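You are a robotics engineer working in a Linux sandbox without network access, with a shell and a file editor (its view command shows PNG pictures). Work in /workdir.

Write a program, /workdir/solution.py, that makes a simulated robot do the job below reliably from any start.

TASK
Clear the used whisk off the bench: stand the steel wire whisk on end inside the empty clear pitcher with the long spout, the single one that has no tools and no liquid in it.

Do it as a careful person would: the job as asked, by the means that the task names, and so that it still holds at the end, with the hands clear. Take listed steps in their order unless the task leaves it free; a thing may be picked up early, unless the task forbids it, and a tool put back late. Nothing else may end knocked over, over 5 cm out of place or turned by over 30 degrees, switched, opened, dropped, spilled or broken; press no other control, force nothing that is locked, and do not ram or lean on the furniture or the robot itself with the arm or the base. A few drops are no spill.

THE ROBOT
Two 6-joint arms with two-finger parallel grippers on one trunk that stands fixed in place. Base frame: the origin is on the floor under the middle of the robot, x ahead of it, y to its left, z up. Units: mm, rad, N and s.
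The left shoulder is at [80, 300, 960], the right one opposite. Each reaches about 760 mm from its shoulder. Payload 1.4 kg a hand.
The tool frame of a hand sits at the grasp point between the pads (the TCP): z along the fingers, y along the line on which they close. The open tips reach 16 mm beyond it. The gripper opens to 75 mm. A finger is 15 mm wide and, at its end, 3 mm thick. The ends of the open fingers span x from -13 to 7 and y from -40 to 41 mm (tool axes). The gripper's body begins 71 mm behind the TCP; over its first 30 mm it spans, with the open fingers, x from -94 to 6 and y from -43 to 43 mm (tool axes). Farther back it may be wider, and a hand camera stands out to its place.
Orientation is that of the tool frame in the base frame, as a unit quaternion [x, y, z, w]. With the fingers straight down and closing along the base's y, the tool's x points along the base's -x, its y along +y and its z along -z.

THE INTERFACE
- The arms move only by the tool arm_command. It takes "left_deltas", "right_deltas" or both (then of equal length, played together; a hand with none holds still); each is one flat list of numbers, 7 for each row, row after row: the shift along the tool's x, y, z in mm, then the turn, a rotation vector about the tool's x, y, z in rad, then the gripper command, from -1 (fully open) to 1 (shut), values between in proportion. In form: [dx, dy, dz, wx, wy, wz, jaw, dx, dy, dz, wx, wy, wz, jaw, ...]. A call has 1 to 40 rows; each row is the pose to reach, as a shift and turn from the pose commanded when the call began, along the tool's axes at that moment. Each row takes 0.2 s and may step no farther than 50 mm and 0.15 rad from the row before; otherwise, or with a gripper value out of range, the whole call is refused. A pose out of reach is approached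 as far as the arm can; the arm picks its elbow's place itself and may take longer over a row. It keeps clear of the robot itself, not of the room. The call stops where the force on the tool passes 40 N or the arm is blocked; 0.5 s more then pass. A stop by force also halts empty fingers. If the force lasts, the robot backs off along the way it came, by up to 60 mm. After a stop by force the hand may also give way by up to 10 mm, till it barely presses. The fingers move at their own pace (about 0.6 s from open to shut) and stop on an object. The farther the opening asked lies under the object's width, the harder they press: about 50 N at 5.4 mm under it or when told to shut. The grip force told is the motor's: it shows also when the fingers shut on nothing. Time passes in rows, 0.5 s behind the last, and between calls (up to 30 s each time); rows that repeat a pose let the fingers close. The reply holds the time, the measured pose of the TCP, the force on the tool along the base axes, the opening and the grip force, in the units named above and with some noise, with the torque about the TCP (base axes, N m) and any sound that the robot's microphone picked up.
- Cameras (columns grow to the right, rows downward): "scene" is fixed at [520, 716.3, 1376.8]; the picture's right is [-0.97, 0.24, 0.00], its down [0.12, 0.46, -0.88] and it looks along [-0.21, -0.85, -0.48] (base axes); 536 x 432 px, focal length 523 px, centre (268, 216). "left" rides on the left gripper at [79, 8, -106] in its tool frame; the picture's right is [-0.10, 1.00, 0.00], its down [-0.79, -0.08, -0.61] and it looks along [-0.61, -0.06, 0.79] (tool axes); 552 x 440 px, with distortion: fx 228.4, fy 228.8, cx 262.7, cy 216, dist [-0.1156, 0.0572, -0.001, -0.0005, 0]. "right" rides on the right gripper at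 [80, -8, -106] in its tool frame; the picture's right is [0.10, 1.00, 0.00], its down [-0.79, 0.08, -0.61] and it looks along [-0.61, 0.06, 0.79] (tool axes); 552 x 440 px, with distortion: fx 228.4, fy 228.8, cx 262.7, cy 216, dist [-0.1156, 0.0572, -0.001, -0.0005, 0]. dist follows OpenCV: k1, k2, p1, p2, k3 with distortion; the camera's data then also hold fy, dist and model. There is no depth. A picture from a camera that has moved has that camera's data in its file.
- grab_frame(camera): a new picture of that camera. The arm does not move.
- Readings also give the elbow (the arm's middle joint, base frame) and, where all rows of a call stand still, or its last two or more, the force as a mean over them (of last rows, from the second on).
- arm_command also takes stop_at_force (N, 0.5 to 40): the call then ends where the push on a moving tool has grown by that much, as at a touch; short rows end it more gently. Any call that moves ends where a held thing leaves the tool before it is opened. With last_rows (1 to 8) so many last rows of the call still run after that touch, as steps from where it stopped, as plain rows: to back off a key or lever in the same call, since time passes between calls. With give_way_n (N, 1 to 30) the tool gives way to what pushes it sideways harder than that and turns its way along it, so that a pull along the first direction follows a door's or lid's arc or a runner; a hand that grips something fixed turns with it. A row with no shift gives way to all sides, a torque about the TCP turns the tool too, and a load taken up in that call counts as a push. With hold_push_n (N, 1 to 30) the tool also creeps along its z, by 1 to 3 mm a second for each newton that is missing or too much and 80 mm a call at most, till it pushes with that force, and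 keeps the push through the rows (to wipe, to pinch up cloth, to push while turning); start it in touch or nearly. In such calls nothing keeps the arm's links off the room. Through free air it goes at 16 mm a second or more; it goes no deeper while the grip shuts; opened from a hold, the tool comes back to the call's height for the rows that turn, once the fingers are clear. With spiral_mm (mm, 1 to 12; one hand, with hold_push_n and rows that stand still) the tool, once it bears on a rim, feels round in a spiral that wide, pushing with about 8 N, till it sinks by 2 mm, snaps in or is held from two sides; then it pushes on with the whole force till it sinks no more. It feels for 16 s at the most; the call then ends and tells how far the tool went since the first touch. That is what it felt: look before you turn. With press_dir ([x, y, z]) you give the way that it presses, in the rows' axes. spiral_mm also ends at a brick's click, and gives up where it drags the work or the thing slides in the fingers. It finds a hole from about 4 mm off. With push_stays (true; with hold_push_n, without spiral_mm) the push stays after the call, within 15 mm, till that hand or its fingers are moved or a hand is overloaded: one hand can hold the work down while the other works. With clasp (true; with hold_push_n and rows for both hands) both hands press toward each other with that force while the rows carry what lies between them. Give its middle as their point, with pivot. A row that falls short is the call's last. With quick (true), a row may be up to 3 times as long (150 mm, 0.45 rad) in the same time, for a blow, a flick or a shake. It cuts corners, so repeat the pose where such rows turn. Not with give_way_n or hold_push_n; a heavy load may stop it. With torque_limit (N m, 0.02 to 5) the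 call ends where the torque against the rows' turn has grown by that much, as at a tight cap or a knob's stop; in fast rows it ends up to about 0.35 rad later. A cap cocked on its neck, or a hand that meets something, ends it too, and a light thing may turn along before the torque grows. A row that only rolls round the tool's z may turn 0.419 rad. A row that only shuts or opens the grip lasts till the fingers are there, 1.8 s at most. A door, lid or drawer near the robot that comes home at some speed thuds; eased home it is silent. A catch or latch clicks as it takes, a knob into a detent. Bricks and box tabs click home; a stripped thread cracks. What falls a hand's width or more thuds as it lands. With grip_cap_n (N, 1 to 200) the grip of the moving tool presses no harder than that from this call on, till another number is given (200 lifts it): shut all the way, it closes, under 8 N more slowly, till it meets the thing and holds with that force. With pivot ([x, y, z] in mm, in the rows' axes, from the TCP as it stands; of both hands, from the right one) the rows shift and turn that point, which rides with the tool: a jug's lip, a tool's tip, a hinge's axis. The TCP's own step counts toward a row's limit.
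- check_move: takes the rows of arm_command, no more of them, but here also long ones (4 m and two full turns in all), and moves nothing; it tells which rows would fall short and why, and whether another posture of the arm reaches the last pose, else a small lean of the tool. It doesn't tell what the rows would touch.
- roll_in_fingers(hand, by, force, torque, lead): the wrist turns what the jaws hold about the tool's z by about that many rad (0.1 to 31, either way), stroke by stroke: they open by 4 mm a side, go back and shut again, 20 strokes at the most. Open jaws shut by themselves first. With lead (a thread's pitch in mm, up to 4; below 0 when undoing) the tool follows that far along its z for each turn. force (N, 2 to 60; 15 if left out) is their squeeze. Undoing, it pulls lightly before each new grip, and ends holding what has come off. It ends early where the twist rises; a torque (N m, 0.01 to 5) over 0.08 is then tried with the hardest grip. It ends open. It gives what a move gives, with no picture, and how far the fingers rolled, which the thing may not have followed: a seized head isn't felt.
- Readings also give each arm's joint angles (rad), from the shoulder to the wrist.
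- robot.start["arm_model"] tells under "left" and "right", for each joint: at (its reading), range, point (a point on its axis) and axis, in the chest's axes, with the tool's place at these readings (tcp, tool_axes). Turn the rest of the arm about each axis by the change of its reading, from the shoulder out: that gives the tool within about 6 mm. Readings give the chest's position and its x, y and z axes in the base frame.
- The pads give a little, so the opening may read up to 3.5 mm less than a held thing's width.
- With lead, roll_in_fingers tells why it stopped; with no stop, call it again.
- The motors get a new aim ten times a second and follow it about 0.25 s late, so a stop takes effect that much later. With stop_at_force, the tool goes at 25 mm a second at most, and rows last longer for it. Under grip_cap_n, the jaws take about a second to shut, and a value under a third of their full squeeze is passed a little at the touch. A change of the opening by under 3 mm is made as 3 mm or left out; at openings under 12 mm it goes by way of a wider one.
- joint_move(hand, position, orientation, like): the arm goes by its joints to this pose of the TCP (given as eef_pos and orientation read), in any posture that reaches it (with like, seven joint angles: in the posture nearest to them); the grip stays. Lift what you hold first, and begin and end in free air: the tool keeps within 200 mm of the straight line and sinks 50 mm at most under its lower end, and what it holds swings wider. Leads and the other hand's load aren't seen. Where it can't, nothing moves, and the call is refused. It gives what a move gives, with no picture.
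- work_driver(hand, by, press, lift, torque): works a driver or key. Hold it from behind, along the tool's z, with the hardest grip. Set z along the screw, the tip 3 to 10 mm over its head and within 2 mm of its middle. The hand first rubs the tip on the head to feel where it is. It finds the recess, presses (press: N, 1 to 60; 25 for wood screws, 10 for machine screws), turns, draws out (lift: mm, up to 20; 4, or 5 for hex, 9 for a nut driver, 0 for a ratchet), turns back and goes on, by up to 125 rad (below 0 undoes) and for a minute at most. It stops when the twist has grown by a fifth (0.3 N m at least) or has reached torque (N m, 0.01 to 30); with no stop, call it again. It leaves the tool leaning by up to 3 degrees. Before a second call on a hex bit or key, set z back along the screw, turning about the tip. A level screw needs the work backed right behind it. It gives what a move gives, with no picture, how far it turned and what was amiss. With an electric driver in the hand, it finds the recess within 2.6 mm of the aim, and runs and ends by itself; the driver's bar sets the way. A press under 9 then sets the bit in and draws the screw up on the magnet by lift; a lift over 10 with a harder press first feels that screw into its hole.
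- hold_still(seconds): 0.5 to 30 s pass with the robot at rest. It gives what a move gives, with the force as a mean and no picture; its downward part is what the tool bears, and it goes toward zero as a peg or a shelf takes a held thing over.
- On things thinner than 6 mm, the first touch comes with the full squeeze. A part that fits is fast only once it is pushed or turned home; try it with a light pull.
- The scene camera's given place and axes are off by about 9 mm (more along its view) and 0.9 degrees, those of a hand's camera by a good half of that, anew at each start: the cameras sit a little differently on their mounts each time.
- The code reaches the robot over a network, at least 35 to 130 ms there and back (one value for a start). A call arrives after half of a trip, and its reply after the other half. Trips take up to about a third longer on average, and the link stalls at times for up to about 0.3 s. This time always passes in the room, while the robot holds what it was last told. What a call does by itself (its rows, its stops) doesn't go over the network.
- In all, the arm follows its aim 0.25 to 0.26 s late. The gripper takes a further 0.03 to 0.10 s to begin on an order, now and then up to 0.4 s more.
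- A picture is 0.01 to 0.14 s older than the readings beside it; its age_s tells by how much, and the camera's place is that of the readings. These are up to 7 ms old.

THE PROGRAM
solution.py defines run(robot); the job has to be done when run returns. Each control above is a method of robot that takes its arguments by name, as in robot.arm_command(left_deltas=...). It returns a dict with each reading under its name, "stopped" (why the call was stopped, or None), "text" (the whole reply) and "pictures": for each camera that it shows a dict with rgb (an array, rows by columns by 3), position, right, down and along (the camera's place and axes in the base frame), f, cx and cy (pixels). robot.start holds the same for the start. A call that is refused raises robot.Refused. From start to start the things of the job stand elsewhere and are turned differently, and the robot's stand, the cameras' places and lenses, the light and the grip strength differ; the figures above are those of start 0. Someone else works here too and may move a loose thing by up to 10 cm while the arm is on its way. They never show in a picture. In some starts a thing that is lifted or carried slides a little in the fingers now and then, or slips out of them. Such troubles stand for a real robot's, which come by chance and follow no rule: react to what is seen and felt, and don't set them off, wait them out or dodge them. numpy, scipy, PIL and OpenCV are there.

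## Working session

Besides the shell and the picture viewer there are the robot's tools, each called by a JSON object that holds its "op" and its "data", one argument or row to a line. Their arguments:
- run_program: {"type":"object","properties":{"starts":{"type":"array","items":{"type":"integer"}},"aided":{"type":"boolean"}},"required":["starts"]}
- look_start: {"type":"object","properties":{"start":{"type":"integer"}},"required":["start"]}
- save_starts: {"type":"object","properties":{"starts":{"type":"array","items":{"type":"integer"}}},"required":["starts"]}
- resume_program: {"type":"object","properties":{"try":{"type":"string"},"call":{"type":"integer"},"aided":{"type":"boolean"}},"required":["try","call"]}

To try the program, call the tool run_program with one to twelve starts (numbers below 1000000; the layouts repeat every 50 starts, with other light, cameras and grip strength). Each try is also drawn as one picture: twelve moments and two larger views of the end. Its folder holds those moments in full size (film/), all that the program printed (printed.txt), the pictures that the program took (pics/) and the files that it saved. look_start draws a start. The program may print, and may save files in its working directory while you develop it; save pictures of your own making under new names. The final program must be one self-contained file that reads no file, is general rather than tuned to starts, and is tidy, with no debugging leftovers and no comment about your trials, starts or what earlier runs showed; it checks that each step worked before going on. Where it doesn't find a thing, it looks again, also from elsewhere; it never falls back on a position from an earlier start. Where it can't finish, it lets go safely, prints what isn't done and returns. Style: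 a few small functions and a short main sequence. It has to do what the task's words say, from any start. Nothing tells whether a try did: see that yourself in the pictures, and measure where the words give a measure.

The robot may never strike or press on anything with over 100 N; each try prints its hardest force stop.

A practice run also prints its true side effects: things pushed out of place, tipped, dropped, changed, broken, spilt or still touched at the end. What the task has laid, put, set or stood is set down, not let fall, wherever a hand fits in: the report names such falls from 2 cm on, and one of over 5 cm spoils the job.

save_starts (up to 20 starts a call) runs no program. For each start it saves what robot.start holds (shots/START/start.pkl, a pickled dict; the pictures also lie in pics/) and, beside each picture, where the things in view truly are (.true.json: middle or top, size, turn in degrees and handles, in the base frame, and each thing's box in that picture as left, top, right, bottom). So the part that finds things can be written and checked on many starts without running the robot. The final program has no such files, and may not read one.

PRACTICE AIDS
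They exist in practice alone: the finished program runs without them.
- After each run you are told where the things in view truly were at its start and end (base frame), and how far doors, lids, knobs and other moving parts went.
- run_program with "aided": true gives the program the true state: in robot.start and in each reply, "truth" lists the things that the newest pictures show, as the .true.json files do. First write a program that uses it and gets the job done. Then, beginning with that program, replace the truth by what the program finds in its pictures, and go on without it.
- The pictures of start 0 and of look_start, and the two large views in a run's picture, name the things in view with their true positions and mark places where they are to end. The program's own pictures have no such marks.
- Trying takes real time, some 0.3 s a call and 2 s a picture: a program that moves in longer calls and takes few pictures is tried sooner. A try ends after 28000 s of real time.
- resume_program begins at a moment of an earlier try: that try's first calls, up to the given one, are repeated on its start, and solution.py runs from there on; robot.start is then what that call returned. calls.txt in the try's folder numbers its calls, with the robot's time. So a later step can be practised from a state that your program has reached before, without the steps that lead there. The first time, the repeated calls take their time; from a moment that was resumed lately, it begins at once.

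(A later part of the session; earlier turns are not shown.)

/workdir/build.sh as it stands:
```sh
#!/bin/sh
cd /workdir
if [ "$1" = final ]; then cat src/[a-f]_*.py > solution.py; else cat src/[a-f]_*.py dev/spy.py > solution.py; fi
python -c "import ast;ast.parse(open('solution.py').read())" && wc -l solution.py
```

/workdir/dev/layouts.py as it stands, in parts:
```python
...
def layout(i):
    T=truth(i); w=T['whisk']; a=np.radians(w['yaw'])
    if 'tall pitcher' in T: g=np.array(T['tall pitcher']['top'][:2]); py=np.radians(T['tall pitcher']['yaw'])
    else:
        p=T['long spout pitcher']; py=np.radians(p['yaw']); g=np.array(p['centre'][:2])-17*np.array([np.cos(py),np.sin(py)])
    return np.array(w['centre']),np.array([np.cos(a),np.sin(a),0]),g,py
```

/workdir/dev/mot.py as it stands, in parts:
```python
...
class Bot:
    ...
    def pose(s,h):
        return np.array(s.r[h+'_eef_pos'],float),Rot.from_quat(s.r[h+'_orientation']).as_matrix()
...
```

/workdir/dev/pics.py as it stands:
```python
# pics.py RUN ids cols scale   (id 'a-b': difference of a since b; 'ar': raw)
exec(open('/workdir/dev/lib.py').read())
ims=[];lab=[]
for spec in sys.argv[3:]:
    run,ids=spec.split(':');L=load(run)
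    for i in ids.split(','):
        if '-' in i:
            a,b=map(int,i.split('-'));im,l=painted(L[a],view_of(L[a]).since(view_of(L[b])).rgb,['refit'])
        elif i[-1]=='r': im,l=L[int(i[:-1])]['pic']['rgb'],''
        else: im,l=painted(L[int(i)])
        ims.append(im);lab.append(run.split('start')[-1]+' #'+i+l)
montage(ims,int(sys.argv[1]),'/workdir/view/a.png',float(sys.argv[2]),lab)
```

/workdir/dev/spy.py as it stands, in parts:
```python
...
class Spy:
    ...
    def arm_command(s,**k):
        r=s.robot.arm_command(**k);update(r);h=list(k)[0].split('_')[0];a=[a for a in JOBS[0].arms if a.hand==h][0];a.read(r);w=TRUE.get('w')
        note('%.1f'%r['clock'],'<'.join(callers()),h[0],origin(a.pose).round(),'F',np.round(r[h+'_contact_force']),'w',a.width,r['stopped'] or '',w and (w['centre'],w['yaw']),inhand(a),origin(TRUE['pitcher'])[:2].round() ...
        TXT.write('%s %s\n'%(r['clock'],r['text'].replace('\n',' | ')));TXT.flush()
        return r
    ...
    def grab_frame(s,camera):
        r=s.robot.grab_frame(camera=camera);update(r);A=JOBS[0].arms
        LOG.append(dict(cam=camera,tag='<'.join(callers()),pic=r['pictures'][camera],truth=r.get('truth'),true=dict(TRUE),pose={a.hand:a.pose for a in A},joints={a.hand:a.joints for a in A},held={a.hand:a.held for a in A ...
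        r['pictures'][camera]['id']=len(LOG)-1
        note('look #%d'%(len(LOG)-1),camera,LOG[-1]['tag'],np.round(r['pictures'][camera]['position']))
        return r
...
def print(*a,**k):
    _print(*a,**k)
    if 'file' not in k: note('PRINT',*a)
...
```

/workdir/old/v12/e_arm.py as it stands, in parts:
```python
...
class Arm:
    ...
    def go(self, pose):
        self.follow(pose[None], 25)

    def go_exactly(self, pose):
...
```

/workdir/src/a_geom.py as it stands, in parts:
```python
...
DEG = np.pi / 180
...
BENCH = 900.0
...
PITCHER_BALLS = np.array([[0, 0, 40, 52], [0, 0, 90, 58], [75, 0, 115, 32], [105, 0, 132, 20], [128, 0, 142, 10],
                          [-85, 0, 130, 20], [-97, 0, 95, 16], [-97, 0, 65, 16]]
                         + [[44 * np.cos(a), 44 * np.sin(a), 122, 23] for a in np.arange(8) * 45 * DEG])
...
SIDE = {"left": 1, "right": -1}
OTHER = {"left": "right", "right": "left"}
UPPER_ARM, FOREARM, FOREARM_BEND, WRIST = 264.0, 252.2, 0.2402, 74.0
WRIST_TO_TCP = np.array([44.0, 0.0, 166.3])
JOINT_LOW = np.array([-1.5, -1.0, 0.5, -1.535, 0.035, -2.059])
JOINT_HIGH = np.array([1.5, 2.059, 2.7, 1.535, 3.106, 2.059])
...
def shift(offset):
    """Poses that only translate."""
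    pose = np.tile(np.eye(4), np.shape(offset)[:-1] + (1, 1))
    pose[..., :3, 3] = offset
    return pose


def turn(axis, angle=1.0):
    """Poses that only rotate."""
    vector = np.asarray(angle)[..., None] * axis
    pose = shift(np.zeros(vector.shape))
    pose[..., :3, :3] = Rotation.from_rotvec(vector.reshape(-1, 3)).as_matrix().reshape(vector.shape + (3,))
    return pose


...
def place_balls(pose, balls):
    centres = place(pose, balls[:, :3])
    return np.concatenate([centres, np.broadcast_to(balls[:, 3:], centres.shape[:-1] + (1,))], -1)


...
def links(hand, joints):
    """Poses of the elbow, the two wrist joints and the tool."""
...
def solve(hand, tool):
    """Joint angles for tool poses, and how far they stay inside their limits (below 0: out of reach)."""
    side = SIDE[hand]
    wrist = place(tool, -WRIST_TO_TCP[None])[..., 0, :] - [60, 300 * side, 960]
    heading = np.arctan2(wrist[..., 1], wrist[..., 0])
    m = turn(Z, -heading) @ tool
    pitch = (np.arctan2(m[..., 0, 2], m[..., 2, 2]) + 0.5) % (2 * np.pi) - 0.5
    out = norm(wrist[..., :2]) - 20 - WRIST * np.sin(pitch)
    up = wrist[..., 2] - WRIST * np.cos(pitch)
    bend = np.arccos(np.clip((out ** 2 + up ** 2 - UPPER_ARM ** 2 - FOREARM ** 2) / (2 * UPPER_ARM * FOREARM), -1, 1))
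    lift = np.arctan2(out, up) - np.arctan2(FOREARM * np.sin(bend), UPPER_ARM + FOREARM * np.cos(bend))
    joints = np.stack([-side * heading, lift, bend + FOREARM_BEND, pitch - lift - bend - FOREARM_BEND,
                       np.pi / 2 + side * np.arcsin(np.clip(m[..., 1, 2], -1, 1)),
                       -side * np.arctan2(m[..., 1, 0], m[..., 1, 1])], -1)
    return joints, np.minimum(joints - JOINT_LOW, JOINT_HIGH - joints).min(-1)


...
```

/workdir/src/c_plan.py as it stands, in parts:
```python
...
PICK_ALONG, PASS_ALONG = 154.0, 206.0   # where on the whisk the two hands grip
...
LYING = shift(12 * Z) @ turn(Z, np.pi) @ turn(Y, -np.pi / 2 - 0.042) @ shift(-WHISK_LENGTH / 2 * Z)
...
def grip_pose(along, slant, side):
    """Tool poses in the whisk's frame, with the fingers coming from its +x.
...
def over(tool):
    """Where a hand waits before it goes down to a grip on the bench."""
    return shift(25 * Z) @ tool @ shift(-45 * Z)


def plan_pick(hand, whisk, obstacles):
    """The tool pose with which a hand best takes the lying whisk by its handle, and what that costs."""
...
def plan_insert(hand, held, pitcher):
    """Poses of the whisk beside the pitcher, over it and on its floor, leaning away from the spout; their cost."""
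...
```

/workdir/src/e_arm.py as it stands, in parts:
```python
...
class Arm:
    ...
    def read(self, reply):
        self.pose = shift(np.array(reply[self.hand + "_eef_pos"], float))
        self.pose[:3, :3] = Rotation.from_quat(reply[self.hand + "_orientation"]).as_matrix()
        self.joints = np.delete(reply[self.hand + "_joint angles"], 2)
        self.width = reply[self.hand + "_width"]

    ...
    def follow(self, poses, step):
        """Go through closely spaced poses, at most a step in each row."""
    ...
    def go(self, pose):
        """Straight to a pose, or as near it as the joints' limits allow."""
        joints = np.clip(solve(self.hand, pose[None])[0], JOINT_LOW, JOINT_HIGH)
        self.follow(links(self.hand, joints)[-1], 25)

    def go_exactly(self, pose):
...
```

```bash
cd /workdir && grep -B16 "PRINT" runs/013_start46/trace.txt | grep -v "find\|look" | cut -c1-170 | head -90
```

```text
  refit aim_at_handle near_match [4] 0.65 [0.71] shift [ 8.  1. -6.] tilt [ 9. -4.]
23.4 go_exactly<aim_at_handle<pick_up l [505.  69. 981.] F [ 3. -1.  1.] w 60.0  ([525.0, 80.0, 912.0], -95.0)  [ 689. -139.]
24.4 go_exactly<aim_at_handle<pick_up l [506.  70. 991.] F [-6.  2. -3.] w 60.0  ([525.0, 80.0, 912.0], -95.0)  [ 689. -139.]
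25.2 go_exactly<aim_at_handle<pick_up l [506.  70. 989.] F [ 9. -3.  4.] w 60.0  ([525.0, 80.0, 912.0], -95.0)  [ 689. -139.]
26.2 go_exactly<move_in<pick_up l [516.  64. 954.] F [0. 0. 3.] w 60.0  ([525.0, 80.0, 912.0], -95.0)  [ 689. -139.]
27.1 go_exactly<move_in<pick_up l [511.  63. 937.] F [ 7. -2.  2.] w 60.0  ([525.0, 80.0, 912.0], -95.0)  [ 689. -139.]
27.9 go_exactly<move_in<pick_up l [512.  62. 942.] F [-6.  3. -2.] w 60.0  ([525.0, 80.0, 912.0], -95.0)  [ 689. -139.]
28.7 touch_down<pick_up l [514.  61. 941.] F [1. 1. 2.] w 60.0  ([525.0, 80.0, 912.0], -95.0)  [ 689. -139.]
29.6 touch_down<pick_up l [513.  61. 935.] F [-2.  2.  1.] w 60.0  ([525.0, 80.0, 912.0], -95.0)  [ 689. -139.]
30.4 touch_down<pick_up l [513.  61. 928.] F [ 4. -1.  3.] w 60.0  ([525.0, 80.0, 912.0], -95.0)  [ 689. -139.]
31.2 touch_down<pick_up l [513.  61. 922.] F [ 1. -1.  2.] w 60.0  ([525.0, 80.0, 912.0], -95.0)  [ 689. -139.]
32.0 touch_down<pick_up l [513.  61. 918.] F [ 5. -1.  3.] w 60.0  ([525.0, 80.0, 912.0], -95.0)  [ 689. -139.]
32.8 touch_down<pick_up l [513.  61. 917.] F [ 6. -1.  8.] w 60.0  ([525.0, 80.0, 912.0], -95.0)  [ 689. -139.]
35.4 pick_up l [516.  60. 912.] F [3. 1. 4.] w 13.0  ([520.0, 80.0, 912.0], -98.0)  [ 689. -139.]
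36.6 set_jaw<pick_up l [516.  60. 912.] F [ 3. -0.  5.] w 13.0  ([520.0, 80.0, 912.0], -98.0)  [ 689. -139.]
38.0 move_out<pick_up l [507.  68. 980.] F [ 1. -2. -2.] w 0.0 stopped in row 4 (left hand): the held thing left the tool; the commanded pose is now the measured one ([51
PRINT Setback: the whisk left the left hand
--
  refit aim_at_handle near_match [9] 0.68 [0.75] shift [  4. -14.  -1.] tilt [6. 7.]
58.6 go_exactly<aim_at_handle<pick_up l [501.  56. 988.] F [-9.  2. -3.] w 60.3  ([511.0, 77.0, 912.0], -98.0)  [ 689. -139.]
59.4 go_exactly<aim_at_handle<pick_up l [499.  59. 983.] F [-6.  2. -3.] w 60.3  ([511.0, 77.0, 912.0], -98.0)  [ 689. -139.]
60.2 go_exactly<aim_at_handle<pick_up l [498.  59. 983.] F [ 4. -2. -0.] w 60.3  ([511.0, 77.0, 912.0], -98.0)  [ 689. -139.]
61.4 go_exactly<move_in<pick_up l [498.  52. 947.] F [-4.  2.  0.] w 60.3  ([511.0, 77.0, 912.0], -98.0)  [ 689. -139.]
62.2 go_exactly<move_in<pick_up l [498.  50. 942.] F [1. 1. 0.] w 60.3  ([511.0, 77.0, 912.0], -98.0)  [ 689. -139.]
63.0 touch_down<pick_up l [498.  50. 934.] F [2. 0. 2.] w 60.3  ([511.0, 77.0, 912.0], -98.0)  [ 689. -139.]
63.8 touch_down<pick_up l [498.  50. 928.] F [-2.  1.  0.] w 60.3  ([511.0, 77.0, 912.0], -98.0)  [ 689. -139.]
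64.6 touch_down<pick_up l [498.  49. 923.] F [0. 0. 1.] w 60.3  ([511.0, 77.0, 912.0], -98.0)  [ 689. -139.]
65.4 touch_down<pick_up l [498.  49. 917.] F [1. 0. 1.] w 60.3  ([511.0, 77.0, 912.0], -98.0)  [ 689. -139.]
66.2 touch_down<pick_up l [499.  49. 910.] F [ 0. -0.  2.] w 60.3  ([511.0, 77.0, 912.0], -98.0)  [ 689. -139.]
67.0 touch_down<pick_up l [499.  49. 906.] F [0. 0. 2.] w 60.2  ([511.0, 77.0, 912.0], -98.0)  [ 689. -139.]
67.9 touch_down<pick_up l [498.  49. 906.] F [ 7. -1.  6.] w 60.2  ([511.0, 77.0, 912.0], -98.0)  [ 689. -139.]
93.7 pick_up l [498.  49. 906.] F [-8.  4.  3.] w 52.5  ([511.0, 77.0, 912.0], -98.0)  [ 689. -139.]
94.9 set_jaw<pick_up l [498.  49. 906.] F [-8.  3.  2.] w 52.5  ([511.0, 77.0, 912.0], -98.0)  [ 689. -139.]
PRINT Setback: the fingers did not shut on the whisk's handle
--
  refit aim_at_handle near_match [14] 0.65 [0.72] shift [ 10. -12.  -9.] tilt [7. 5.]
117.1 go_exactly<aim_at_handle<pick_up l [490.  55. 984.] F [-7.  2. -3.] w 60.5  ([511.0, 77.0, 912.0], -98.0)  [ 689. -139.]
117.9 go_exactly<aim_at_handle<pick_up l [504.  54. 992.] F [ 6. -3.  3.] w 60.5  ([511.0, 77.0, 912.0], -98.0)  [ 689. -139.]
118.7 go_exactly<aim_at_handle<pick_up l [497.  58. 984.] F [ 1. -1. -1.] w 60.5  ([511.0, 77.0, 912.0], -98.0)  [ 689. -139.]
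120.0 go_exactly<move_in<pick_up l [497.  50. 944.] F [2. 1. 1.] w 60.5  ([511.0, 77.0, 912.0], -98.0)  [ 689. -139.]
120.8 go_exactly<move_in<pick_up l [497.  48. 943.] F [ 1. -0.  2.] w 60.5  ([511.0, 77.0, 912.0], -98.0)  [ 689. -139.]
121.7 touch_down<pick_up l [497.  47. 938.] F [ 8. -1.  3.] w 60.5  ([511.0, 77.0, 912.0], -98.0)  [ 689. -139.]
122.5 touch_down<pick_up l [496.  47. 931.] F [1. 1. 1.] w 60.5  ([511.0, 77.0, 912.0], -98.0)  [ 689. -139.]
123.3 touch_down<pick_up l [496.  47. 926.] F [-1.  2.  1.] w 60.5  ([511.0, 77.0, 912.0], -98.0)  [ 689. -139.]
124.1 touch_down<pick_up l [497.  47. 920.] F [-0.  0.  2.] w 60.5  ([511.0, 77.0, 912.0], -98.0)  [ 689. -139.]
124.9 touch_down<pick_up l [498.  47. 913.] F [2. 0. 2.] w 60.5  ([511.0, 77.0, 912.0], -98.0)  [ 689. -139.]
125.8 touch_down<pick_up l [497.  46. 907.] F [ 7. -2.  2.] w 60.5  ([511.0, 77.0, 912.0], -98.0)  [ 689. -139.]
126.7 touch_down<pick_up l [497.  47. 905.] F [ 3. -0.  4.] w 60.2  ([511.0, 77.0, 912.0], -98.0)  [ 689. -139.]
147.8 pick_up l [497.  46. 905.] F [-5.  3.  2.] w 50.7  ([511.0, 77.0, 912.0], -98.0)  [ 689. -139.]
149.0 set_jaw<pick_up l [497.  46. 905.] F [-5.  3.  3.] w 50.7  ([511.0, 77.0, 912.0], -98.0)  [ 689. -139.]
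PRINT Setback: the fingers did not shut on the whisk's handle
--
  search plan_pick 0.66 [-0.22  0.11 -0.88]
  search plan_insert 0.61 [ 3.17 -3.61  0.34]
  search plan_pick 1.38 [ 0.48  0.07 -0.43]
  search plan_insert 6.30 [1.87 1.85 0.52]
  search plan_pick 0.66 [-0.22  0.11 -0.99]
167.9 travel<pick_up l [478.  58. 994.] F [ 6. -3.  4.] w 59.7  ([511.0, 77.0, 912.0], -98.0)  [ 689. -139.]
  refit aim_at_handle near_match [19] 0.63 [0.68] shift [  2. -17.   2.] tilt [4. 5.]
169.5 go_exactly<aim_at_handle<pick_up l [496.  54. 982.] F [12. -3.  3.] w 59.7  ([511.0, 77.0, 912.0], -98.0)  [ 689. -139.]
170.7 go_exactly<aim_at_handle<pick_up l [507.  53. 994.] F [ 1. -2.  2.] w 59.7  ([511.0, 77.0, 912.0], -98.0)  [ 689. -139.]
171.5 go_exactly<aim_at_handle<pick_up l [498.  57. 987.] F [ 2. -3.  1.] w 59.7  ([511.0, 77.0, 912.0], -98.0)  [ 689. -139.]
  refit aim_at_handle near_match [20] 0.56 [0.6] shift [ 12. -20.   3.] tilt [3. 1.]
173.3 go_exactly<aim_at_handle<pick_up l [509.  52. 916.] F [-2.  1. -0.] w 59.7  ([511.0, 77.0, 912.0], -98.0)  [ 689. -139.]
PRINT Setback: the left arm did not get to where it was sent
--
  refit aim_at_handle near_match [26] 0.68 [0.71] shift [10. -4.  2.] tilt [ 6. -0.]
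193.2 go_exactly<aim_at_handle<pick_up l [494.  56. 988.] F [ 8. -2.  4.] w 59.7  ([511.0, 77.0, 912.0], -98.0)  [ 689. -139.]
194.3 go_exactly<move_in<pick_up l [494.  50. 940.] F [-7.  5. -4.] w 59.7  ([511.0, 77.0, 912.0], -98.0)  [ 689. -139.]
195.1 go_exactly<move_in<pick_up l [502.  46. 945.] F [-12.   6.  -3.] w 59.7  ([511.0, 77.0, 912.0], -98.0)  [ 689. -139.]
195.9 go_exactly<move_in<pick_up l [499.  47. 937.] F [ 4. -2.  2.] w 59.7  ([511.0, 77.0, 912.0], -98.0)  [ 689. -139.]
196.7 touch_down<pick_up l [499.  47. 932.] F [ 3. -1.  1.] w 59.7  ([511.0, 77.0, 912.0], -98.0)  [ 689. -139.]
197.5 touch_down<pick_up l [499.  47. 926.] F [ 4. -1.  0.] w 59.7  ([511.0, 77.0, 912.0], -98.0)  [ 689. -139.]
198.3 touch_down<pick_up l [499.  47. 921.] F [ 4. -1.  2.] w 59.7  ([511.0, 77.0, 912.0], -98.0)  [ 689. -139.]
199.2 touch_down<pick_up l [498.  47. 914.] F [ 8. -3.  1.] w 59.7  ([511.0, 77.0, 912.0], -98.0)  [ 689. -139.]
199.9 touch_down<pick_up l [499.  47. 909.] F [ 5. -0.  1.] w 59.7  ([511.0, 77.0, 912.0], -98.0)  [ 689. -139.]
200.7 touch_down<pick_up l [498.  47. 904.] F [ 4. -0.  2.] w 59.5  ([511.0, 77.0, 912.0], -98.0)  [ 689. -139.]
201.5 touch_down<pick_up l [498.  47. 904.] F [ 6. -2.  5.] w 59.5  ([511.0, 77.0, 912.0], -98.0)  [ 689. -139.]
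202.4 touch_down<pick_up l [498.  47. 904.] F [ 5. -2.  7.] w 59.5  ([511.0, 77.0, 912.0], -98.0)  [ 689. -139.]
223.4 pick_up l [497.  47. 903.] F [-4.  2.  4.] w 52.6  ([511.0, 77.0, 912.0], -98.0)  [ 689. -139.]
224.6 set_jaw<pick_up l [497.  47. 903.] F [-4.  2.  4.] w 52.6  ([511.0, 77.0, 912.0], -98.0)  [ 689. -139.]
PRINT Setback: the fingers did not shut on the whisk's handle
--
  refit aim_at_handle near_match [31] 0.57 [0.58] shift [ -2. -12.  -6.] tilt [1. 1.]
246.2 go_exactly<aim_at_handle<pick_up l [489.  53. 990.] F [-10.   3.  -4.] w 60.5  ([511.0, 77.0, 912.0], -98.0)  [ 689. -139.]
247.0 go_exactly<aim_at_handle<pick_up l [492.  55. 987.] F [-4.  1. -1.] w 60.5  ([511.0, 77.0, 912.0], -98.0)  [ 689. -139.]
248.0 go_exactly<move_in<pick_up l [497.  46. 948.] F [-7.  3. -1.] w 60.5  ([511.0, 77.0, 912.0], -98.0)  [ 689. -139.]
248.8 go_exactly<move_in<pick_up l [495.  46. 938.] F [ 2. -1.  2.] w 60.5  ([511.0, 77.0, 912.0], -98.0)  [ 689. -139.]
249.6 go_exactly<move_in<pick_up l [495.  46. 938.] F [-4.  2. -2.] w 60.5  ([511.0, 77.0, 912.0], -98.0)  [ 689. -139.]
250.4 touch_down<pick_up l [495.  45. 935.] F [ 3. -0.  3.] w 60.5  ([511.0, 77.0, 912.0], -98.0)  [ 689. -139.]
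```

```bash
cd /workdir && grep -E "^(67.9|93.7|94.9) " runs/013_start46/texts.txt | tr '|' '\n' | grep -v "right\|chest\|elbow"; python dev/pics.py 3 1 013_start46:5r,8r,9r
```

```text
67.9 clock: 67.9 
 left_eef_pos: [498.5, 48.9, 905.8] 
 left_orientation: [-0.603, 0.79, -0.104, -0.043] 
 left_contact_force: [6.6, -1.2, 6.3] 
 left_ft_torque: [0.04, -0.21, 0.1] 
 left_width: 60.2 
 left_gripper_force: 0.0 
 left_joint angles: [0.375, 0.812, 0.0, 1.035, 1.159, 1.391, 1.693] 
 left joints allow a turn about the tool's z of: [1.222, -0.349] 
93.7 clock: 93.7 
 left_eef_pos: [498.1, 48.6, 905.8] 
 left_orientation: [-0.601, 0.791, -0.109, -0.041] 
 left_contact_force: [-8.1, 4.1, 3.2] 
 left_ft_torque: [-0.83, -2.18, 0.87] 
 left_width: 52.5 
 left_gripper_force: 56.0 
 left_joint angles: [0.375, 0.801, 0.0, 1.056, 1.14, 1.388, 1.689] 
 left joints allow a turn about the tool's z of: [1.222, -0.349] 
94.9 clock: 94.9 
 left_eef_pos: [498.1, 48.6, 905.8] 
 left_orientation: [-0.601, 0.791, -0.109, -0.041] 
 left_contact_force: [-8.2, 2.9, 2.5] 
 left_mean force: [-8.34, 3.73, 2.41] 
 left_ft_torque: [-0.85, -2.15, 0.85] 
 left_width: 52.5 
 left_gripper_force: 56.3 
 left_joint angles: [0.375, 0.801, 0.0, 1.056, 1.14, 1.388, 1.689] 
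 left joints allow a turn about the tool's z of: [1.222, -0.349] 
```

View /workdir/view/a.png

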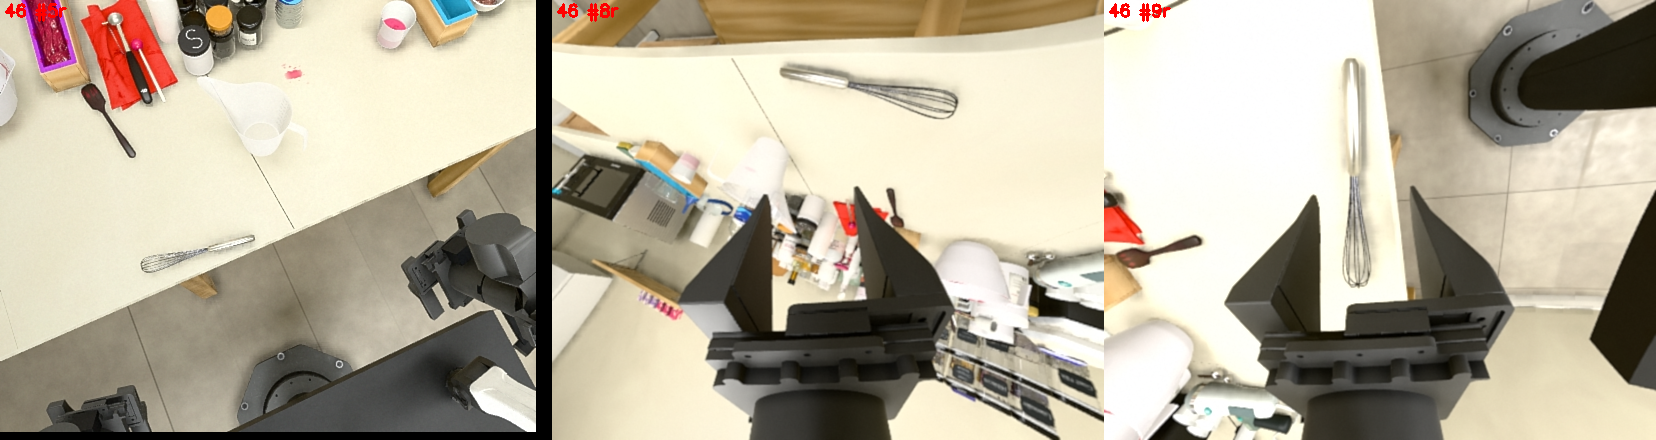

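```bash
cd /workdir && head -30 runs/013_start39/calls.txt | cut -c1-120; grep -E "^(33.3|34.6|36.5|68.9|71.0|100.5|102.0) " runs/013_start39/texts.txt | tr '|' '\n' | grep -E "clock|left_(grip|width|ori)|sound"; cat > solution.py <<'EOF'
import numpy as np
from scipy.spatial.transform import Rotation
def run(robot):
    r=robot.start
    robot.grab_frame(camera='left')
    for i in range(16):
        R=Rotation.from_quat(r['left_orientation']).as_matrix()
        d=R.T@np.array([0,0,6.])
        r=robot.arm_command(left_deltas=[*d,0,0,0,1])
        w=[t for t in r.get('truth') or [] if t['name']=='whisk']
        print(r['clock'],r['left_eef_pos'],r['left_width'],r['left_gripper_force'],w and w[0]['centre'],r['stopped'])
        if i%3==2: robot.grab_frame(camera='left')
        if r['left_width']<3: break
EOF
```

```text
1 0.8 s arm_command
2 1.6 s arm_command
3 3.2 s arm_command
4 5.3 s arm_command
5 5.4 s grab_frame
6 5.6 s grab_frame
7 5.8 s grab_frame
8 14.2 s arm_command
9 15.4 s arm_command
10 15.5 s grab_frame
11 19.7 s arm_command
12 19.8 s grab_frame
13 21.1 s arm_command
14 22.1 s arm_command
15 22.2 s grab_frame
16 23.5 s arm_command
17 24.6 s arm_command
18 25.4 s arm_command
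19 26.2 s arm_command
20 27.1 s arm_command
21 28.0 s arm_command
22 28.8 s arm_command
23 29.6 s arm_command
24 30.5 s arm_command
25 33.3 s arm_command
26 34.6 s arm_command
27 36.5 s arm_command
28 38.1 s arm_command
29 38.9 s arm_command
30 41.0 s arm_command
33.3 clock: 33.3 
 left_orientation: [-0.122, 0.988, -0.012, 0.094] 
 left_width: 10.4 
 left_gripper_force: 55.5 
34.6 clock: 34.6 
 left_orientation: [-0.122, 0.988, -0.012, 0.094] 
 left_width: 10.4 
 left_gripper_force: 55.6 
36.5 clock: 36.5 
 left_orientation: [-0.121, 0.988, -0.013, 0.093] 
 left_width: 0.0 
 left_gripper_force: 44.6 
68.9 clock: 68.9 
 left_orientation: [-0.149, 0.98, -0.021, 0.132] 
 left_width: 13.2 
 left_gripper_force: 57.8 
71.0 clock: 71.0 
 left_orientation: [-0.149, 0.979, -0.031, 0.133] 
 left_width: 0.0 
 left_gripper_force: 44.2 
100.5 clock: 100.5 
 left_orientation: [-0.094, 0.993, -0.017, 0.063] 
 left_width: 13.6 
 left_gripper_force: 57.5 
102.0 clock: 102.0 
 left_orientation: [-0.093, 0.994, -0.008, 0.055] 
 left_width: 5.0 
 left_gripper_force: 0.1 
```

{"op": "resume_program", "data": {
  "try": "013_start39",
  "call": 26,
  "aided": true
}}

```text
start 39: the program ran to its end; ended at 41 s after 9 calls; force stops 0; side effects: none; picture: runs/014_start39/film.png
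truly, at the start (base frame, mm): whisk middle [427.0, 112.0, 911.0], turned -169.0 degrees; tall pitcher top [560.0, -50.0, 904.0], turned 0.0 degrees; colour cup middle [650.0, -560.0, 939.0], turned -90.0 degrees; long spout pitcher middle [577.0, -50.0, 974.0], turned 0.0 degrees
truly, at the end (base frame, mm): whisk middle [425.0, 101.0, 911.0], turned -165.0 degrees; tall pitcher top [560.0, -50.0, 904.0], turned 0.0 degrees; long spout pitcher middle [577.0, -50.0, 974.0], turned 0.0 degrees; black spatula middle [709.0, 97.0, 905.0], turned 11.0 degrees; batter scoop middle [828.0, 1.0, 914.0], turned -1.0 degrees; sugar jar middle [764.0, -135.0, 943.0], turned -90.0 degrees; jar lid middle [764.0, -135.0, 983.0], turned -90.0 degrees; pink ball tool middle [783.0, -25.0, 917.0], turned 2.0 degrees; red cloth middle [856.0, 4.0, 906.0], its own corners [[721.0, 63.0, 902.0], [733.0, 83.0, 902.0], [966.0, 45.0, 947.0], [974.0, 75.0, 902.0]], 48% lying open
35.5 [421.0, 92.6, 918.4] 10.2 53.9 [430.0, 102.0, 912.0] None
36.4 [421.0, 92.7, 919.7] 10.2 53.6 [430.0, 103.0, 913.0] None
37.2 [421.0, 93.0, 924.6] 10.2 53.7 [430.0, 103.0, 918.0] None
38.1 [421.2, 92.7, 930.5] 10.2 53.1 [430.0, 103.0, 923.0] None
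39.0 [421.3, 92.5, 936.4] 10.4 56.1 [430.0, 102.0, 929.0] None
40.6 [421.3, 93.0, 942.0] 0.0 44.5 [425.0, 101.0, 911.0] stopped in row 1 (left hand): the held thing left the tool; the commanded pose is now the measured one
```

```bash
cd /workdir && ./build.sh && python dev/pics.py 3 1 013_start47:7,8,9,16,17,18; grep -E "hand_over|plan_pass" runs/013_start47/trace.txt | cut -c1-170 | head -32
```

```text
1009 solution.py
look #6 scene follow_pitcher<hand_over [ 567.   12. 1969.]
  search plan_pass 1.54 [ 536.85  240.   1068.18   -1.08    2.05   -2.38    1.12    0.41]
41.0 travel<hand_over l [ 535.  241. 1064.] F [-6. -3. -4.] w 13.0  ([553.0, 262.0, 1042.0], -123.0) [ 5. -2.  2.] [560.   0.]
45.0 travel<hand_over r [ 445.  203. 1090.] F [-0. -5.  1.] w 72.0  ([553.0, 262.0, 1042.0], -123.0)  [560.   0.]
45.7 go_exactly<move_in<sight_handle<hand_over r [ 444.  199. 1077.] F [ 3.  7. -1.] w 72.0  ([553.0, 262.0, 1042.0], -123.0)  [560.   0.]
46.5 go_exactly<move_in<sight_handle<hand_over r [ 443.  198. 1084.] F [ 4.  8. -0.] w 72.0  ([553.0, 262.0, 1042.0], -123.0)  [560.   0.]
look #7 right sight_handle<hand_over [ 340.  248. 1015.]
47.7 go_exactly<move_in<sight_handle<hand_over r [ 456.  222. 1098.] F [ -7. -14.  -3.] w 72.0  ([553.0, 262.0, 1042.0], -123.0)  [560.   0.]
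48.4 go_exactly<move_in<sight_handle<hand_over r [ 459.  221. 1095.] F [ -6. -12.  -2.] w 72.0  ([553.0, 262.0, 1042.0], -123.0)  [560.   0.]
look #8 right sight_handle<hand_over [ 354.  268. 1029.]
49.6 go_exactly<move_in<sight_handle<hand_over r [ 479.  213. 1077.] F [-3. -3. -2.] w 72.0  ([553.0, 262.0, 1042.0], -123.0)  [560.   0.]
50.3 go_exactly<move_in<sight_handle<hand_over r [ 478.  212. 1084.] F [ 0.  2. -3.] w 72.0  ([553.0, 262.0, 1042.0], -123.0)  [560.   0.]
51.1 go_exactly<move_in<sight_handle<hand_over r [ 478.  212. 1088.] F [-1. -0. -3.] w 72.0  ([553.0, 262.0, 1042.0], -123.0)  [560.   0.]
look #9 right sight_handle<hand_over [ 368.  254. 1026.]
52.3 go_exactly<move_in<hand_over r [ 521.  214. 1094.] F [ -7. -11.  -2.] w 72.0  ([553.0, 262.0, 1042.0], -123.0)  [560.   0.]
53.0 go_exactly<move_in<hand_over r [ 523.  214. 1089.] F [4. 8. 4.] w 72.0  ([553.0, 262.0, 1042.0], -123.0)  [560.   0.]
53.8 go_exactly<move_in<hand_over r [ 523.  213. 1078.] F [2. 3. 1.] w 72.0  ([553.0, 262.0, 1042.0], -123.0)  [560.   0.]
55.7 set_jaw<hand_over r [ 522.  216. 1079.] F [-3. -3. -0.] w 0.0  ([554.0, 261.0, 1042.0], -121.0)  [560.   0.]
look #15 scene follow_pitcher<hand_over [ 567.   12. 1969.]
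  search plan_pass 1.66 [ 533.44  240.   1082.14   -1.02    2.     -2.36    1.91    0.45]
111.5 travel<hand_over l [ 535.  239. 1073.] F [6. 3. 2.] w 13.3  ([556.0, 250.0, 1046.0], -141.0) [ 4. -1.  4.] [560.   0.]
116.3 travel<hand_over r [ 450.  174. 1088.] F [-4. -6.  0.] w 72.0  ([556.0, 250.0, 1046.0], -141.0)  [560.   0.]
117.1 go_exactly<move_in<sight_handle<hand_over r [ 453.  172. 1088.] F [2. 6. 0.] w 72.0  ([556.0, 250.0, 1046.0], -141.0)  [560.   0.]
look #16 right sight_handle<hand_over [385. 129. 983.]
118.3 go_exactly<move_in<sight_handle<hand_over r [ 464.  185. 1071.] F [-5. -9.  1.] w 72.0  ([556.0, 250.0, 1046.0], -141.0)  [560.   0.]
look #17 right sight_handle<hand_over [396. 146. 964.]
119.2 go_exactly<move_in<sight_handle<hand_over r [ 485.  185. 1081.] F [-6. -7.  0.] w 72.0  ([556.0, 251.0, 1046.0], -141.0)  [560.   0.]
120.0 go_exactly<move_in<sight_handle<hand_over r [ 487.  188. 1075.] F [-5. -5. -0.] w 72.0  ([556.0, 251.0, 1046.0], -141.0)  [560.   0.]
look #18 right sight_handle<hand_over [420. 150. 967.]
121.3 go_exactly<move_in<hand_over r [ 522.  211. 1095.] F [ -7. -10.  -1.] w 72.0  ([556.0, 251.0, 1046.0], -141.0)  [560.   0.]
122.0 go_exactly<move_in<hand_over r [ 524.  214. 1090.] F [-5. -6.  1.] w 72.0  ([556.0, 251.0, 1046.0], -141.0)  [560.   0.]
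124.1 set_jaw<hand_over r [ 524.  214. 1090.] F [-4. -4.  1.] w 13.8  ([556.0, 251.0, 1046.0], -142.0)  [560.   0.]
```

View /workdir/view/a.png

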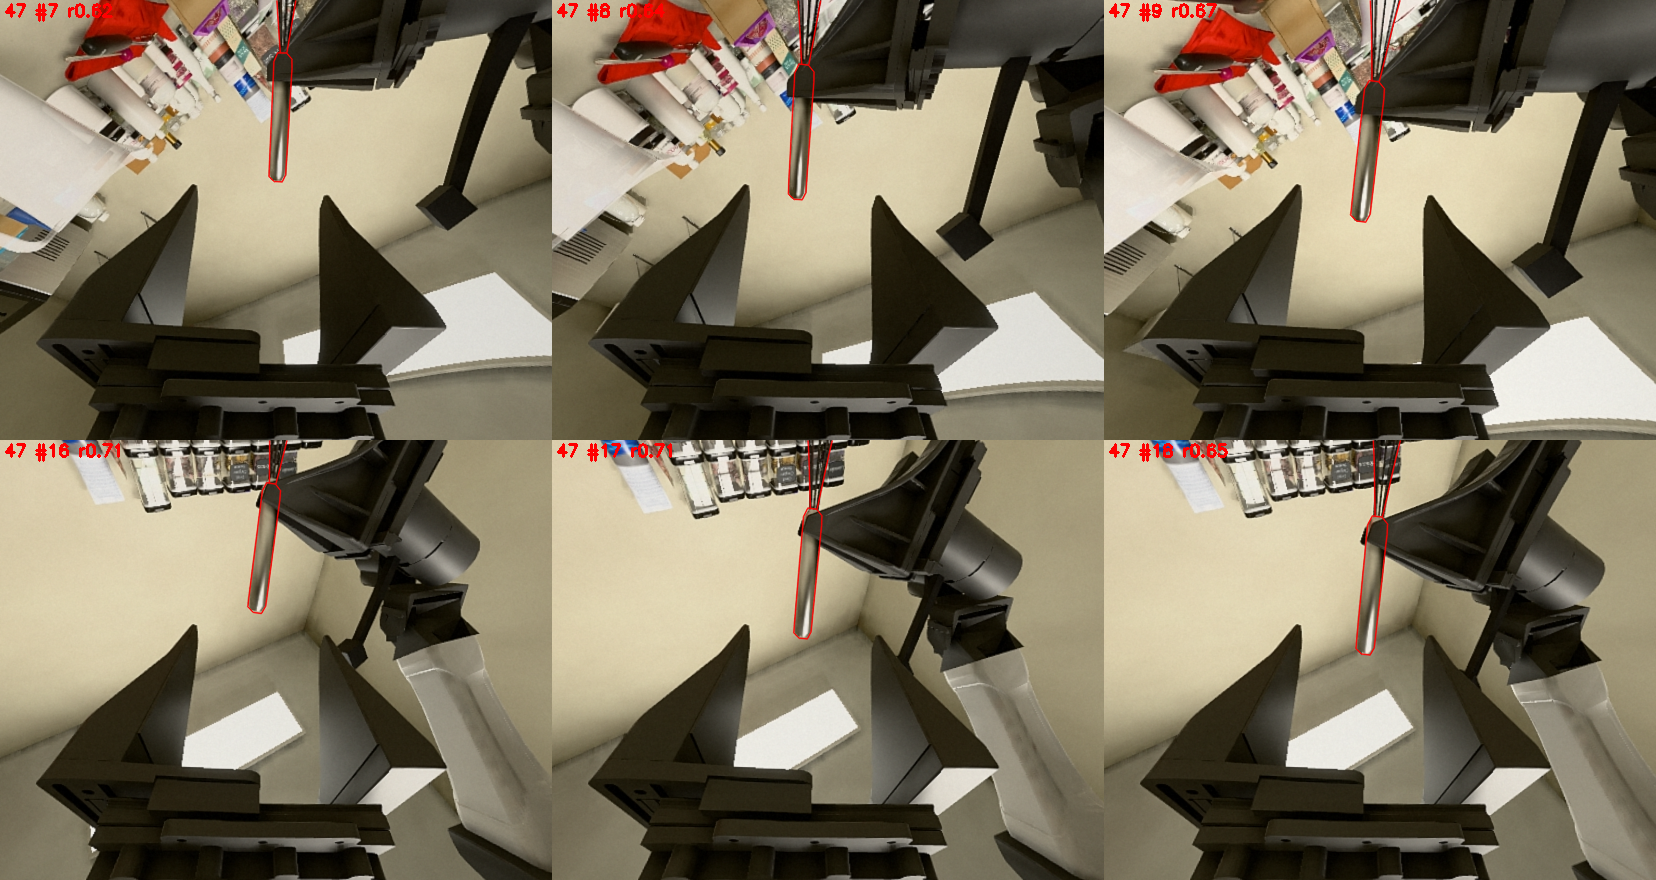

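```bash
cd /workdir && python - <<'EOF'
def sub(f,a,b):
    s=open(f).read(); assert s.count(a)==1,(f,a,s.count(a)); open(f,'w').write(s.replace(a,b))
sub('src/e_arm.py','''        """Straight to a pose, or as near it as the joints' limits allow."""
        joints = np.clip(solve(self.hand, pose[None])[0], JOINT_LOW, JOINT_HIGH)
        self.follow(links(self.hand, joints)[-1], 25)
''','''        self.follow(pose[None], 25)
''')
sub('src/a_geom.py','''    """Joint angles for tool poses, and how far they stay inside their limits (below 0: out of reach)."""
''','''    """Joint angles for tool poses, and their slack to the limits in rad or 200 mm of stretch (below 0: none)."""
''')
sub('src/a_geom.py','''    return joints, np.minimum(joints - JOINT_LOW, JOINT_HIGH - joints).min(-1)
''','''    stretch = (FULL_STRETCH - np.hypot(out, up)) / 200
    return joints, np.minimum(np.minimum(joints - JOINT_LOW, JOINT_HIGH - joints).min(-1), stretch)
''')
sub('src/a_geom.py','UPPER_ARM, FOREARM, FOREARM_BEND, WRIST = 264.0, 252.2, 0.2402, 74.0','UPPER_ARM, FOREARM, FOREARM_BEND, FULL_STRETCH, WRIST = 264.0, 252.2, 0.2402, 514.0, 74.0')
EOF
cat > dev/t_all.py <<'EOF'
exec(open('/workdir/dev/lib.py').read())
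for i in range(int(sys.argv[1]),50,int(sys.argv[2])):
    c,h,g,py=layout(i)
    W=shift([c[0],c[1],BENCH])@turn(Z,np.arctan2(h[1],h[0]))@LYING;P=shift([*g,BENCH])@turn(Z,py)
    middle=max(540,g[0]);things=np.r_[np.array([[middle+310,y,BENCH+100,110] for y in range(-600,601,100)]),place_balls(P,PITCHER_BALLS)]
    out=[]
    for hand in SIDE:
        t,c1=plan_pick(hand,W,things);ws,c2=plan_insert(OTHER[hand],inv(grip_pose(PASS_ALONG,20*DEG,1)),P)
        out.append((c1+min(c2,500),hand,t,c1,c2,ws))
    _,hand,t,c1,c2,ws=min(out,key=lambda o:o[0])
    s1=solve(hand,np.stack([t,over(t)]))[1];s2=solve(OTHER[hand],ws@grip_pose(PASS_ALONG,20*DEG,1))[1]
    print(i,hand,'W',np.round(c[:2]),'P',np.round(g),'pick %.1f'%c1,s1.round(2),'lean %.0f'%np.degrees(np.arcsin(t[2,1])),'slant %.0f'%np.degrees(np.arcsin((inv(t)@W)[2,2])),'insert %.1f'%c2,s2.round(2),flush=True)
EOF
python dev/t_all.py 0 1
```

```text
0 left W [501. 196.] P [ 493. -110.] pick 0.9 [0.26 0.14] lean 5 slant 20 insert 0.2 [0.4  0.29 0.81]
1 left W [603. 113.] P [ 617. -296.] pick 1.5 [0.19 0.14] lean -3 slant -29 insert 0.4 [0.45 0.29 0.72]
2 left W [474. 155.] P [522. -95.] pick 0.0 [0.36 0.15] lean 0 slant -5 insert 0.3 [0.42 0.29 0.54]
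3 left W [549. 247.] P [560. -50.] pick 1.8 [0.22 0.13] lean -5 slant 30 insert 0.4 [0.46 0.29 0.76]
4 left W [580. 166.] P [ 560. -100.] pick 2.3 [0.15 0.14] lean 0 slant 37 insert 0.4 [0.44 0.29 0.67]
5 left W [475. 115.] P [ 560. -250.] pick 0.4 [0.3  0.14] lean 5 slant 9 insert 0.2 [0.42 0.29 0.52]
6 left W [587. 281.] P [ 672. -254.] pick 3.0 [0.21 0.11] lean 16 slant -12 insert 2.7 [0.44 0.23 0.23]
7 left W [455. 177.] P [560.   0.] pick 0.0 [0.42 0.15] lean 0 slant -3 insert 0.5 [0.47 0.29 0.75]
8 left W [558. 346.] P [568. -59.] pick 1.6 [0.19 0.14] lean 1 slant 31 insert 0.5 [0.45 0.29 0.29]
9 left W [462. 160.] P [560. -50.] pick 0.5 [0.3  0.14] lean 4 slant 14 insert 0.4 [0.46 0.29 0.76]
10 left W [431. 197.] P [560. -50.] pick 0.0 [0.42 0.15] lean 0 slant -1 insert 0.4 [0.45 0.29 0.76]
11 left W [405. 204.] P [558. -18.] pick 0.1 [0.14 0.15] lean 0 slant 8 insert 0.5 [0.46 0.29 0.76]
12 left W [549.  51.] P [ 460. -152.] pick 2.5 [0.14 0.14] lean -1 slant 39 insert 0.1 [0.37 0.29 0.48]
13 left W [493. 397.] P [437. -51.] pick 0.8 [0.25 0.14] lean -2 slant 21 insert 0.1 [0.38 0.29 0.55]
14 left W [466. 156.] P [ 542. -209.] pick 0.5 [0.28 0.14] lean -3 slant 16 insert 0.2 [0.41 0.29 0.52]
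15 left W [508. 225.] P [456. -34.] pick 0.5 [0.13 0.13] lean -0 slant 15 insert 0.2 [0.4  0.29 0.66]
16 left W [572.  93.] P [ 618. -205.] pick 5.0 [0.18 0.1 ] lean -21 slant 4 insert 0.6 [0.45 0.28 0.28]
17 left W [562. 212.] P [ 635. -269.] pick 0.6 [0.25 0.14] lean 3 slant -18 insert 0.5 [0.47 0.29 0.79]
18 left W [556. 248.] P [529. -70.] pick 1.8 [0.07 0.07] lean 0 slant 21 insert 0.7 [0.42 0.28 0.28]
19 left W [474. 248.] P [515. -22.] pick 0.0 [0.42 0.15] lean -1 slant -5 insert 0.5 [0.43 0.28 0.28]
20 left W [522.  29.] P [ 710. -100.] pick 3.3 [0.18 0.12] lean 9 slant 39 insert 1.2 [0.53 0.28 0.4 ]
21 left W [456. 230.] P [ 543. -259.] pick 0.2 [0.14 0.15] lean -0 slant 10 insert 0.2 [0.41 0.29 0.68]
22 left W [563. 326.] P [553. -48.] pick 2.0 [0.23 0.12] lean 13 slant 5 insert 0.4 [0.45 0.29 0.75]
23 left W [507. 145.] P [ 560. -250.] pick 0.2 [0.28 0.14] lean 2 slant -11 insert 0.2 [0.42 0.29 0.52]
24 left W [674. 203.] P [ 635. -209.] pick 11.4 [0.09 0.08] lean 32 slant 5 insert 0.8 [0.46 0.28 0.28]
25 left W [446. 294.] P [560. -50.] pick 0.0 [0.42 0.15] lean -0 slant -1 insert 0.4 [0.46 0.29 0.76]
26 left W [449. 410.] P [459.  55.] pick 0.1 [0.41 0.14] lean 3 slant -1 insert 0.3 [0.44 0.29 0.63]
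27 left W [512. 255.] P [ 521. -283.] pick 0.3 [0.33 0.14] lean 3 slant -9 insert 0.1 [0.39 0.3  0.56]
28 left W [514. 224.] P [ 566. -191.] pick 1.1 [0.25 0.14] lean 4 slant 23 insert 0.3 [0.43 0.29 0.49]
29 left W [520. 364.] P [560.   0.] pick 1.0 [0.22 0.14] lean 1 slant 25 insert 0.5 [0.47 0.29 0.75]
30 left W [408.  90.] P [522.  75.] pick 9.3 [0.34 0.15] lean 18 slant -7 insert 0.6 [0.48 0.29 0.55]
31 left W [402. 105.] P [560. -50.] pick 0.6 [0.41 0.24] lean -0 slant 18 insert 0.4 [0.46 0.29 0.76]
32 left W [560. 103.] P [ 523. -233.] pick 2.5 [0.15 0.12] lean -12 slant 21 insert 0.2 [0.4  0.3  0.36]
33 left W [478. 211.] P [461. -97.] pick 0.1 [0.4  0.14] lean 3 slant -6 insert 0.1 [0.38 0.29 0.47]
34 left W [483. 216.] P [516. -76.] pick 0.0 [0.38 0.15] lean 0 slant -4 insert 0.3 [0.42 0.29 0.66]
35 left W [463.  27.] P [ 560. -250.] pick 0.5 [0.27 0.14] lean 4 slant -15 insert 0.2 [0.42 0.29 0.52]
36 left W [521. 316.] P [ 476. -100.] pick 0.2 [0.31 0.15] lean 2 slant -9 insert 0.1 [0.39 0.29 0.47]
37 left W [468.  14.] P [610. -50.] pick 7.7 [0.11 0.14] lean -0 slant 28 insert 0.7 [0.48 0.29 0.7 ]
38 left W [591.  90.] P [ 562. -270.] pick 5.1 [0.14 0.11] lean -14 slant 42 insert 0.3 [0.41 0.29 0.29]
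39 left W [427. 112.] P [560. -50.] pick 0.0 [0.42 0.15] lean -1 slant -4 insert 0.4 [0.46 0.29 0.76]
40 left W [563. 437.] P [610. -50.] pick 1.9 [0.09 0.09] lean 6 slant 22 insert 0.7 [0.48 0.29 0.7 ]
41 left W [436.  32.] P [ 560. -250.] pick 0.5 [0.31 0.14] lean -7 slant -7 insert 0.2 [0.42 0.29 0.52]
42 left W [384. 198.] P [524. -75.] pick 0.0 [0.45 0.18] lean -0 slant 0 insert 0.6 [0.42 0.28 0.28]
43 left W [406. 158.] P [560. -50.] pick 0.0 [0.42 0.15] lean -0 slant -1 insert 0.4 [0.45 0.29 0.76]
44 left W [618. 151.] P [ 593. -190.] pick 5.1 [0.12 0.11] lean 14 slant 42 insert 1.1 [0.43 0.28 0.28]
45 left W [537. 282.] P [520. -92.] pick 0.7 [0.27 0.13] lean -7 slant 12 insert 0.2 [0.42 0.29 0.55]
46 left W [525.  80.] P [ 689. -139.] pick 1.7 [0.23 0.12] lean -10 slant 20 insert 0.9 [0.51 0.29 0.51]
47 left W [382. 339.] P [560.   0.] pick 0.0 [0.3  0.16] lean -0 slant 0 insert 0.5 [0.47 0.29 0.75]
48 left W [473. 202.] P [ 533. -161.] pick 0.0 [0.4  0.15] lean -0 slant -4 insert 0.2 [0.41 0.29 0.29]
49 left W [469. 100.] P [ 496. -119.] pick 0.1 [0.32 0.15] lean -1 slant -7 insert 0.2 [0.4  0.29 0.34]
```

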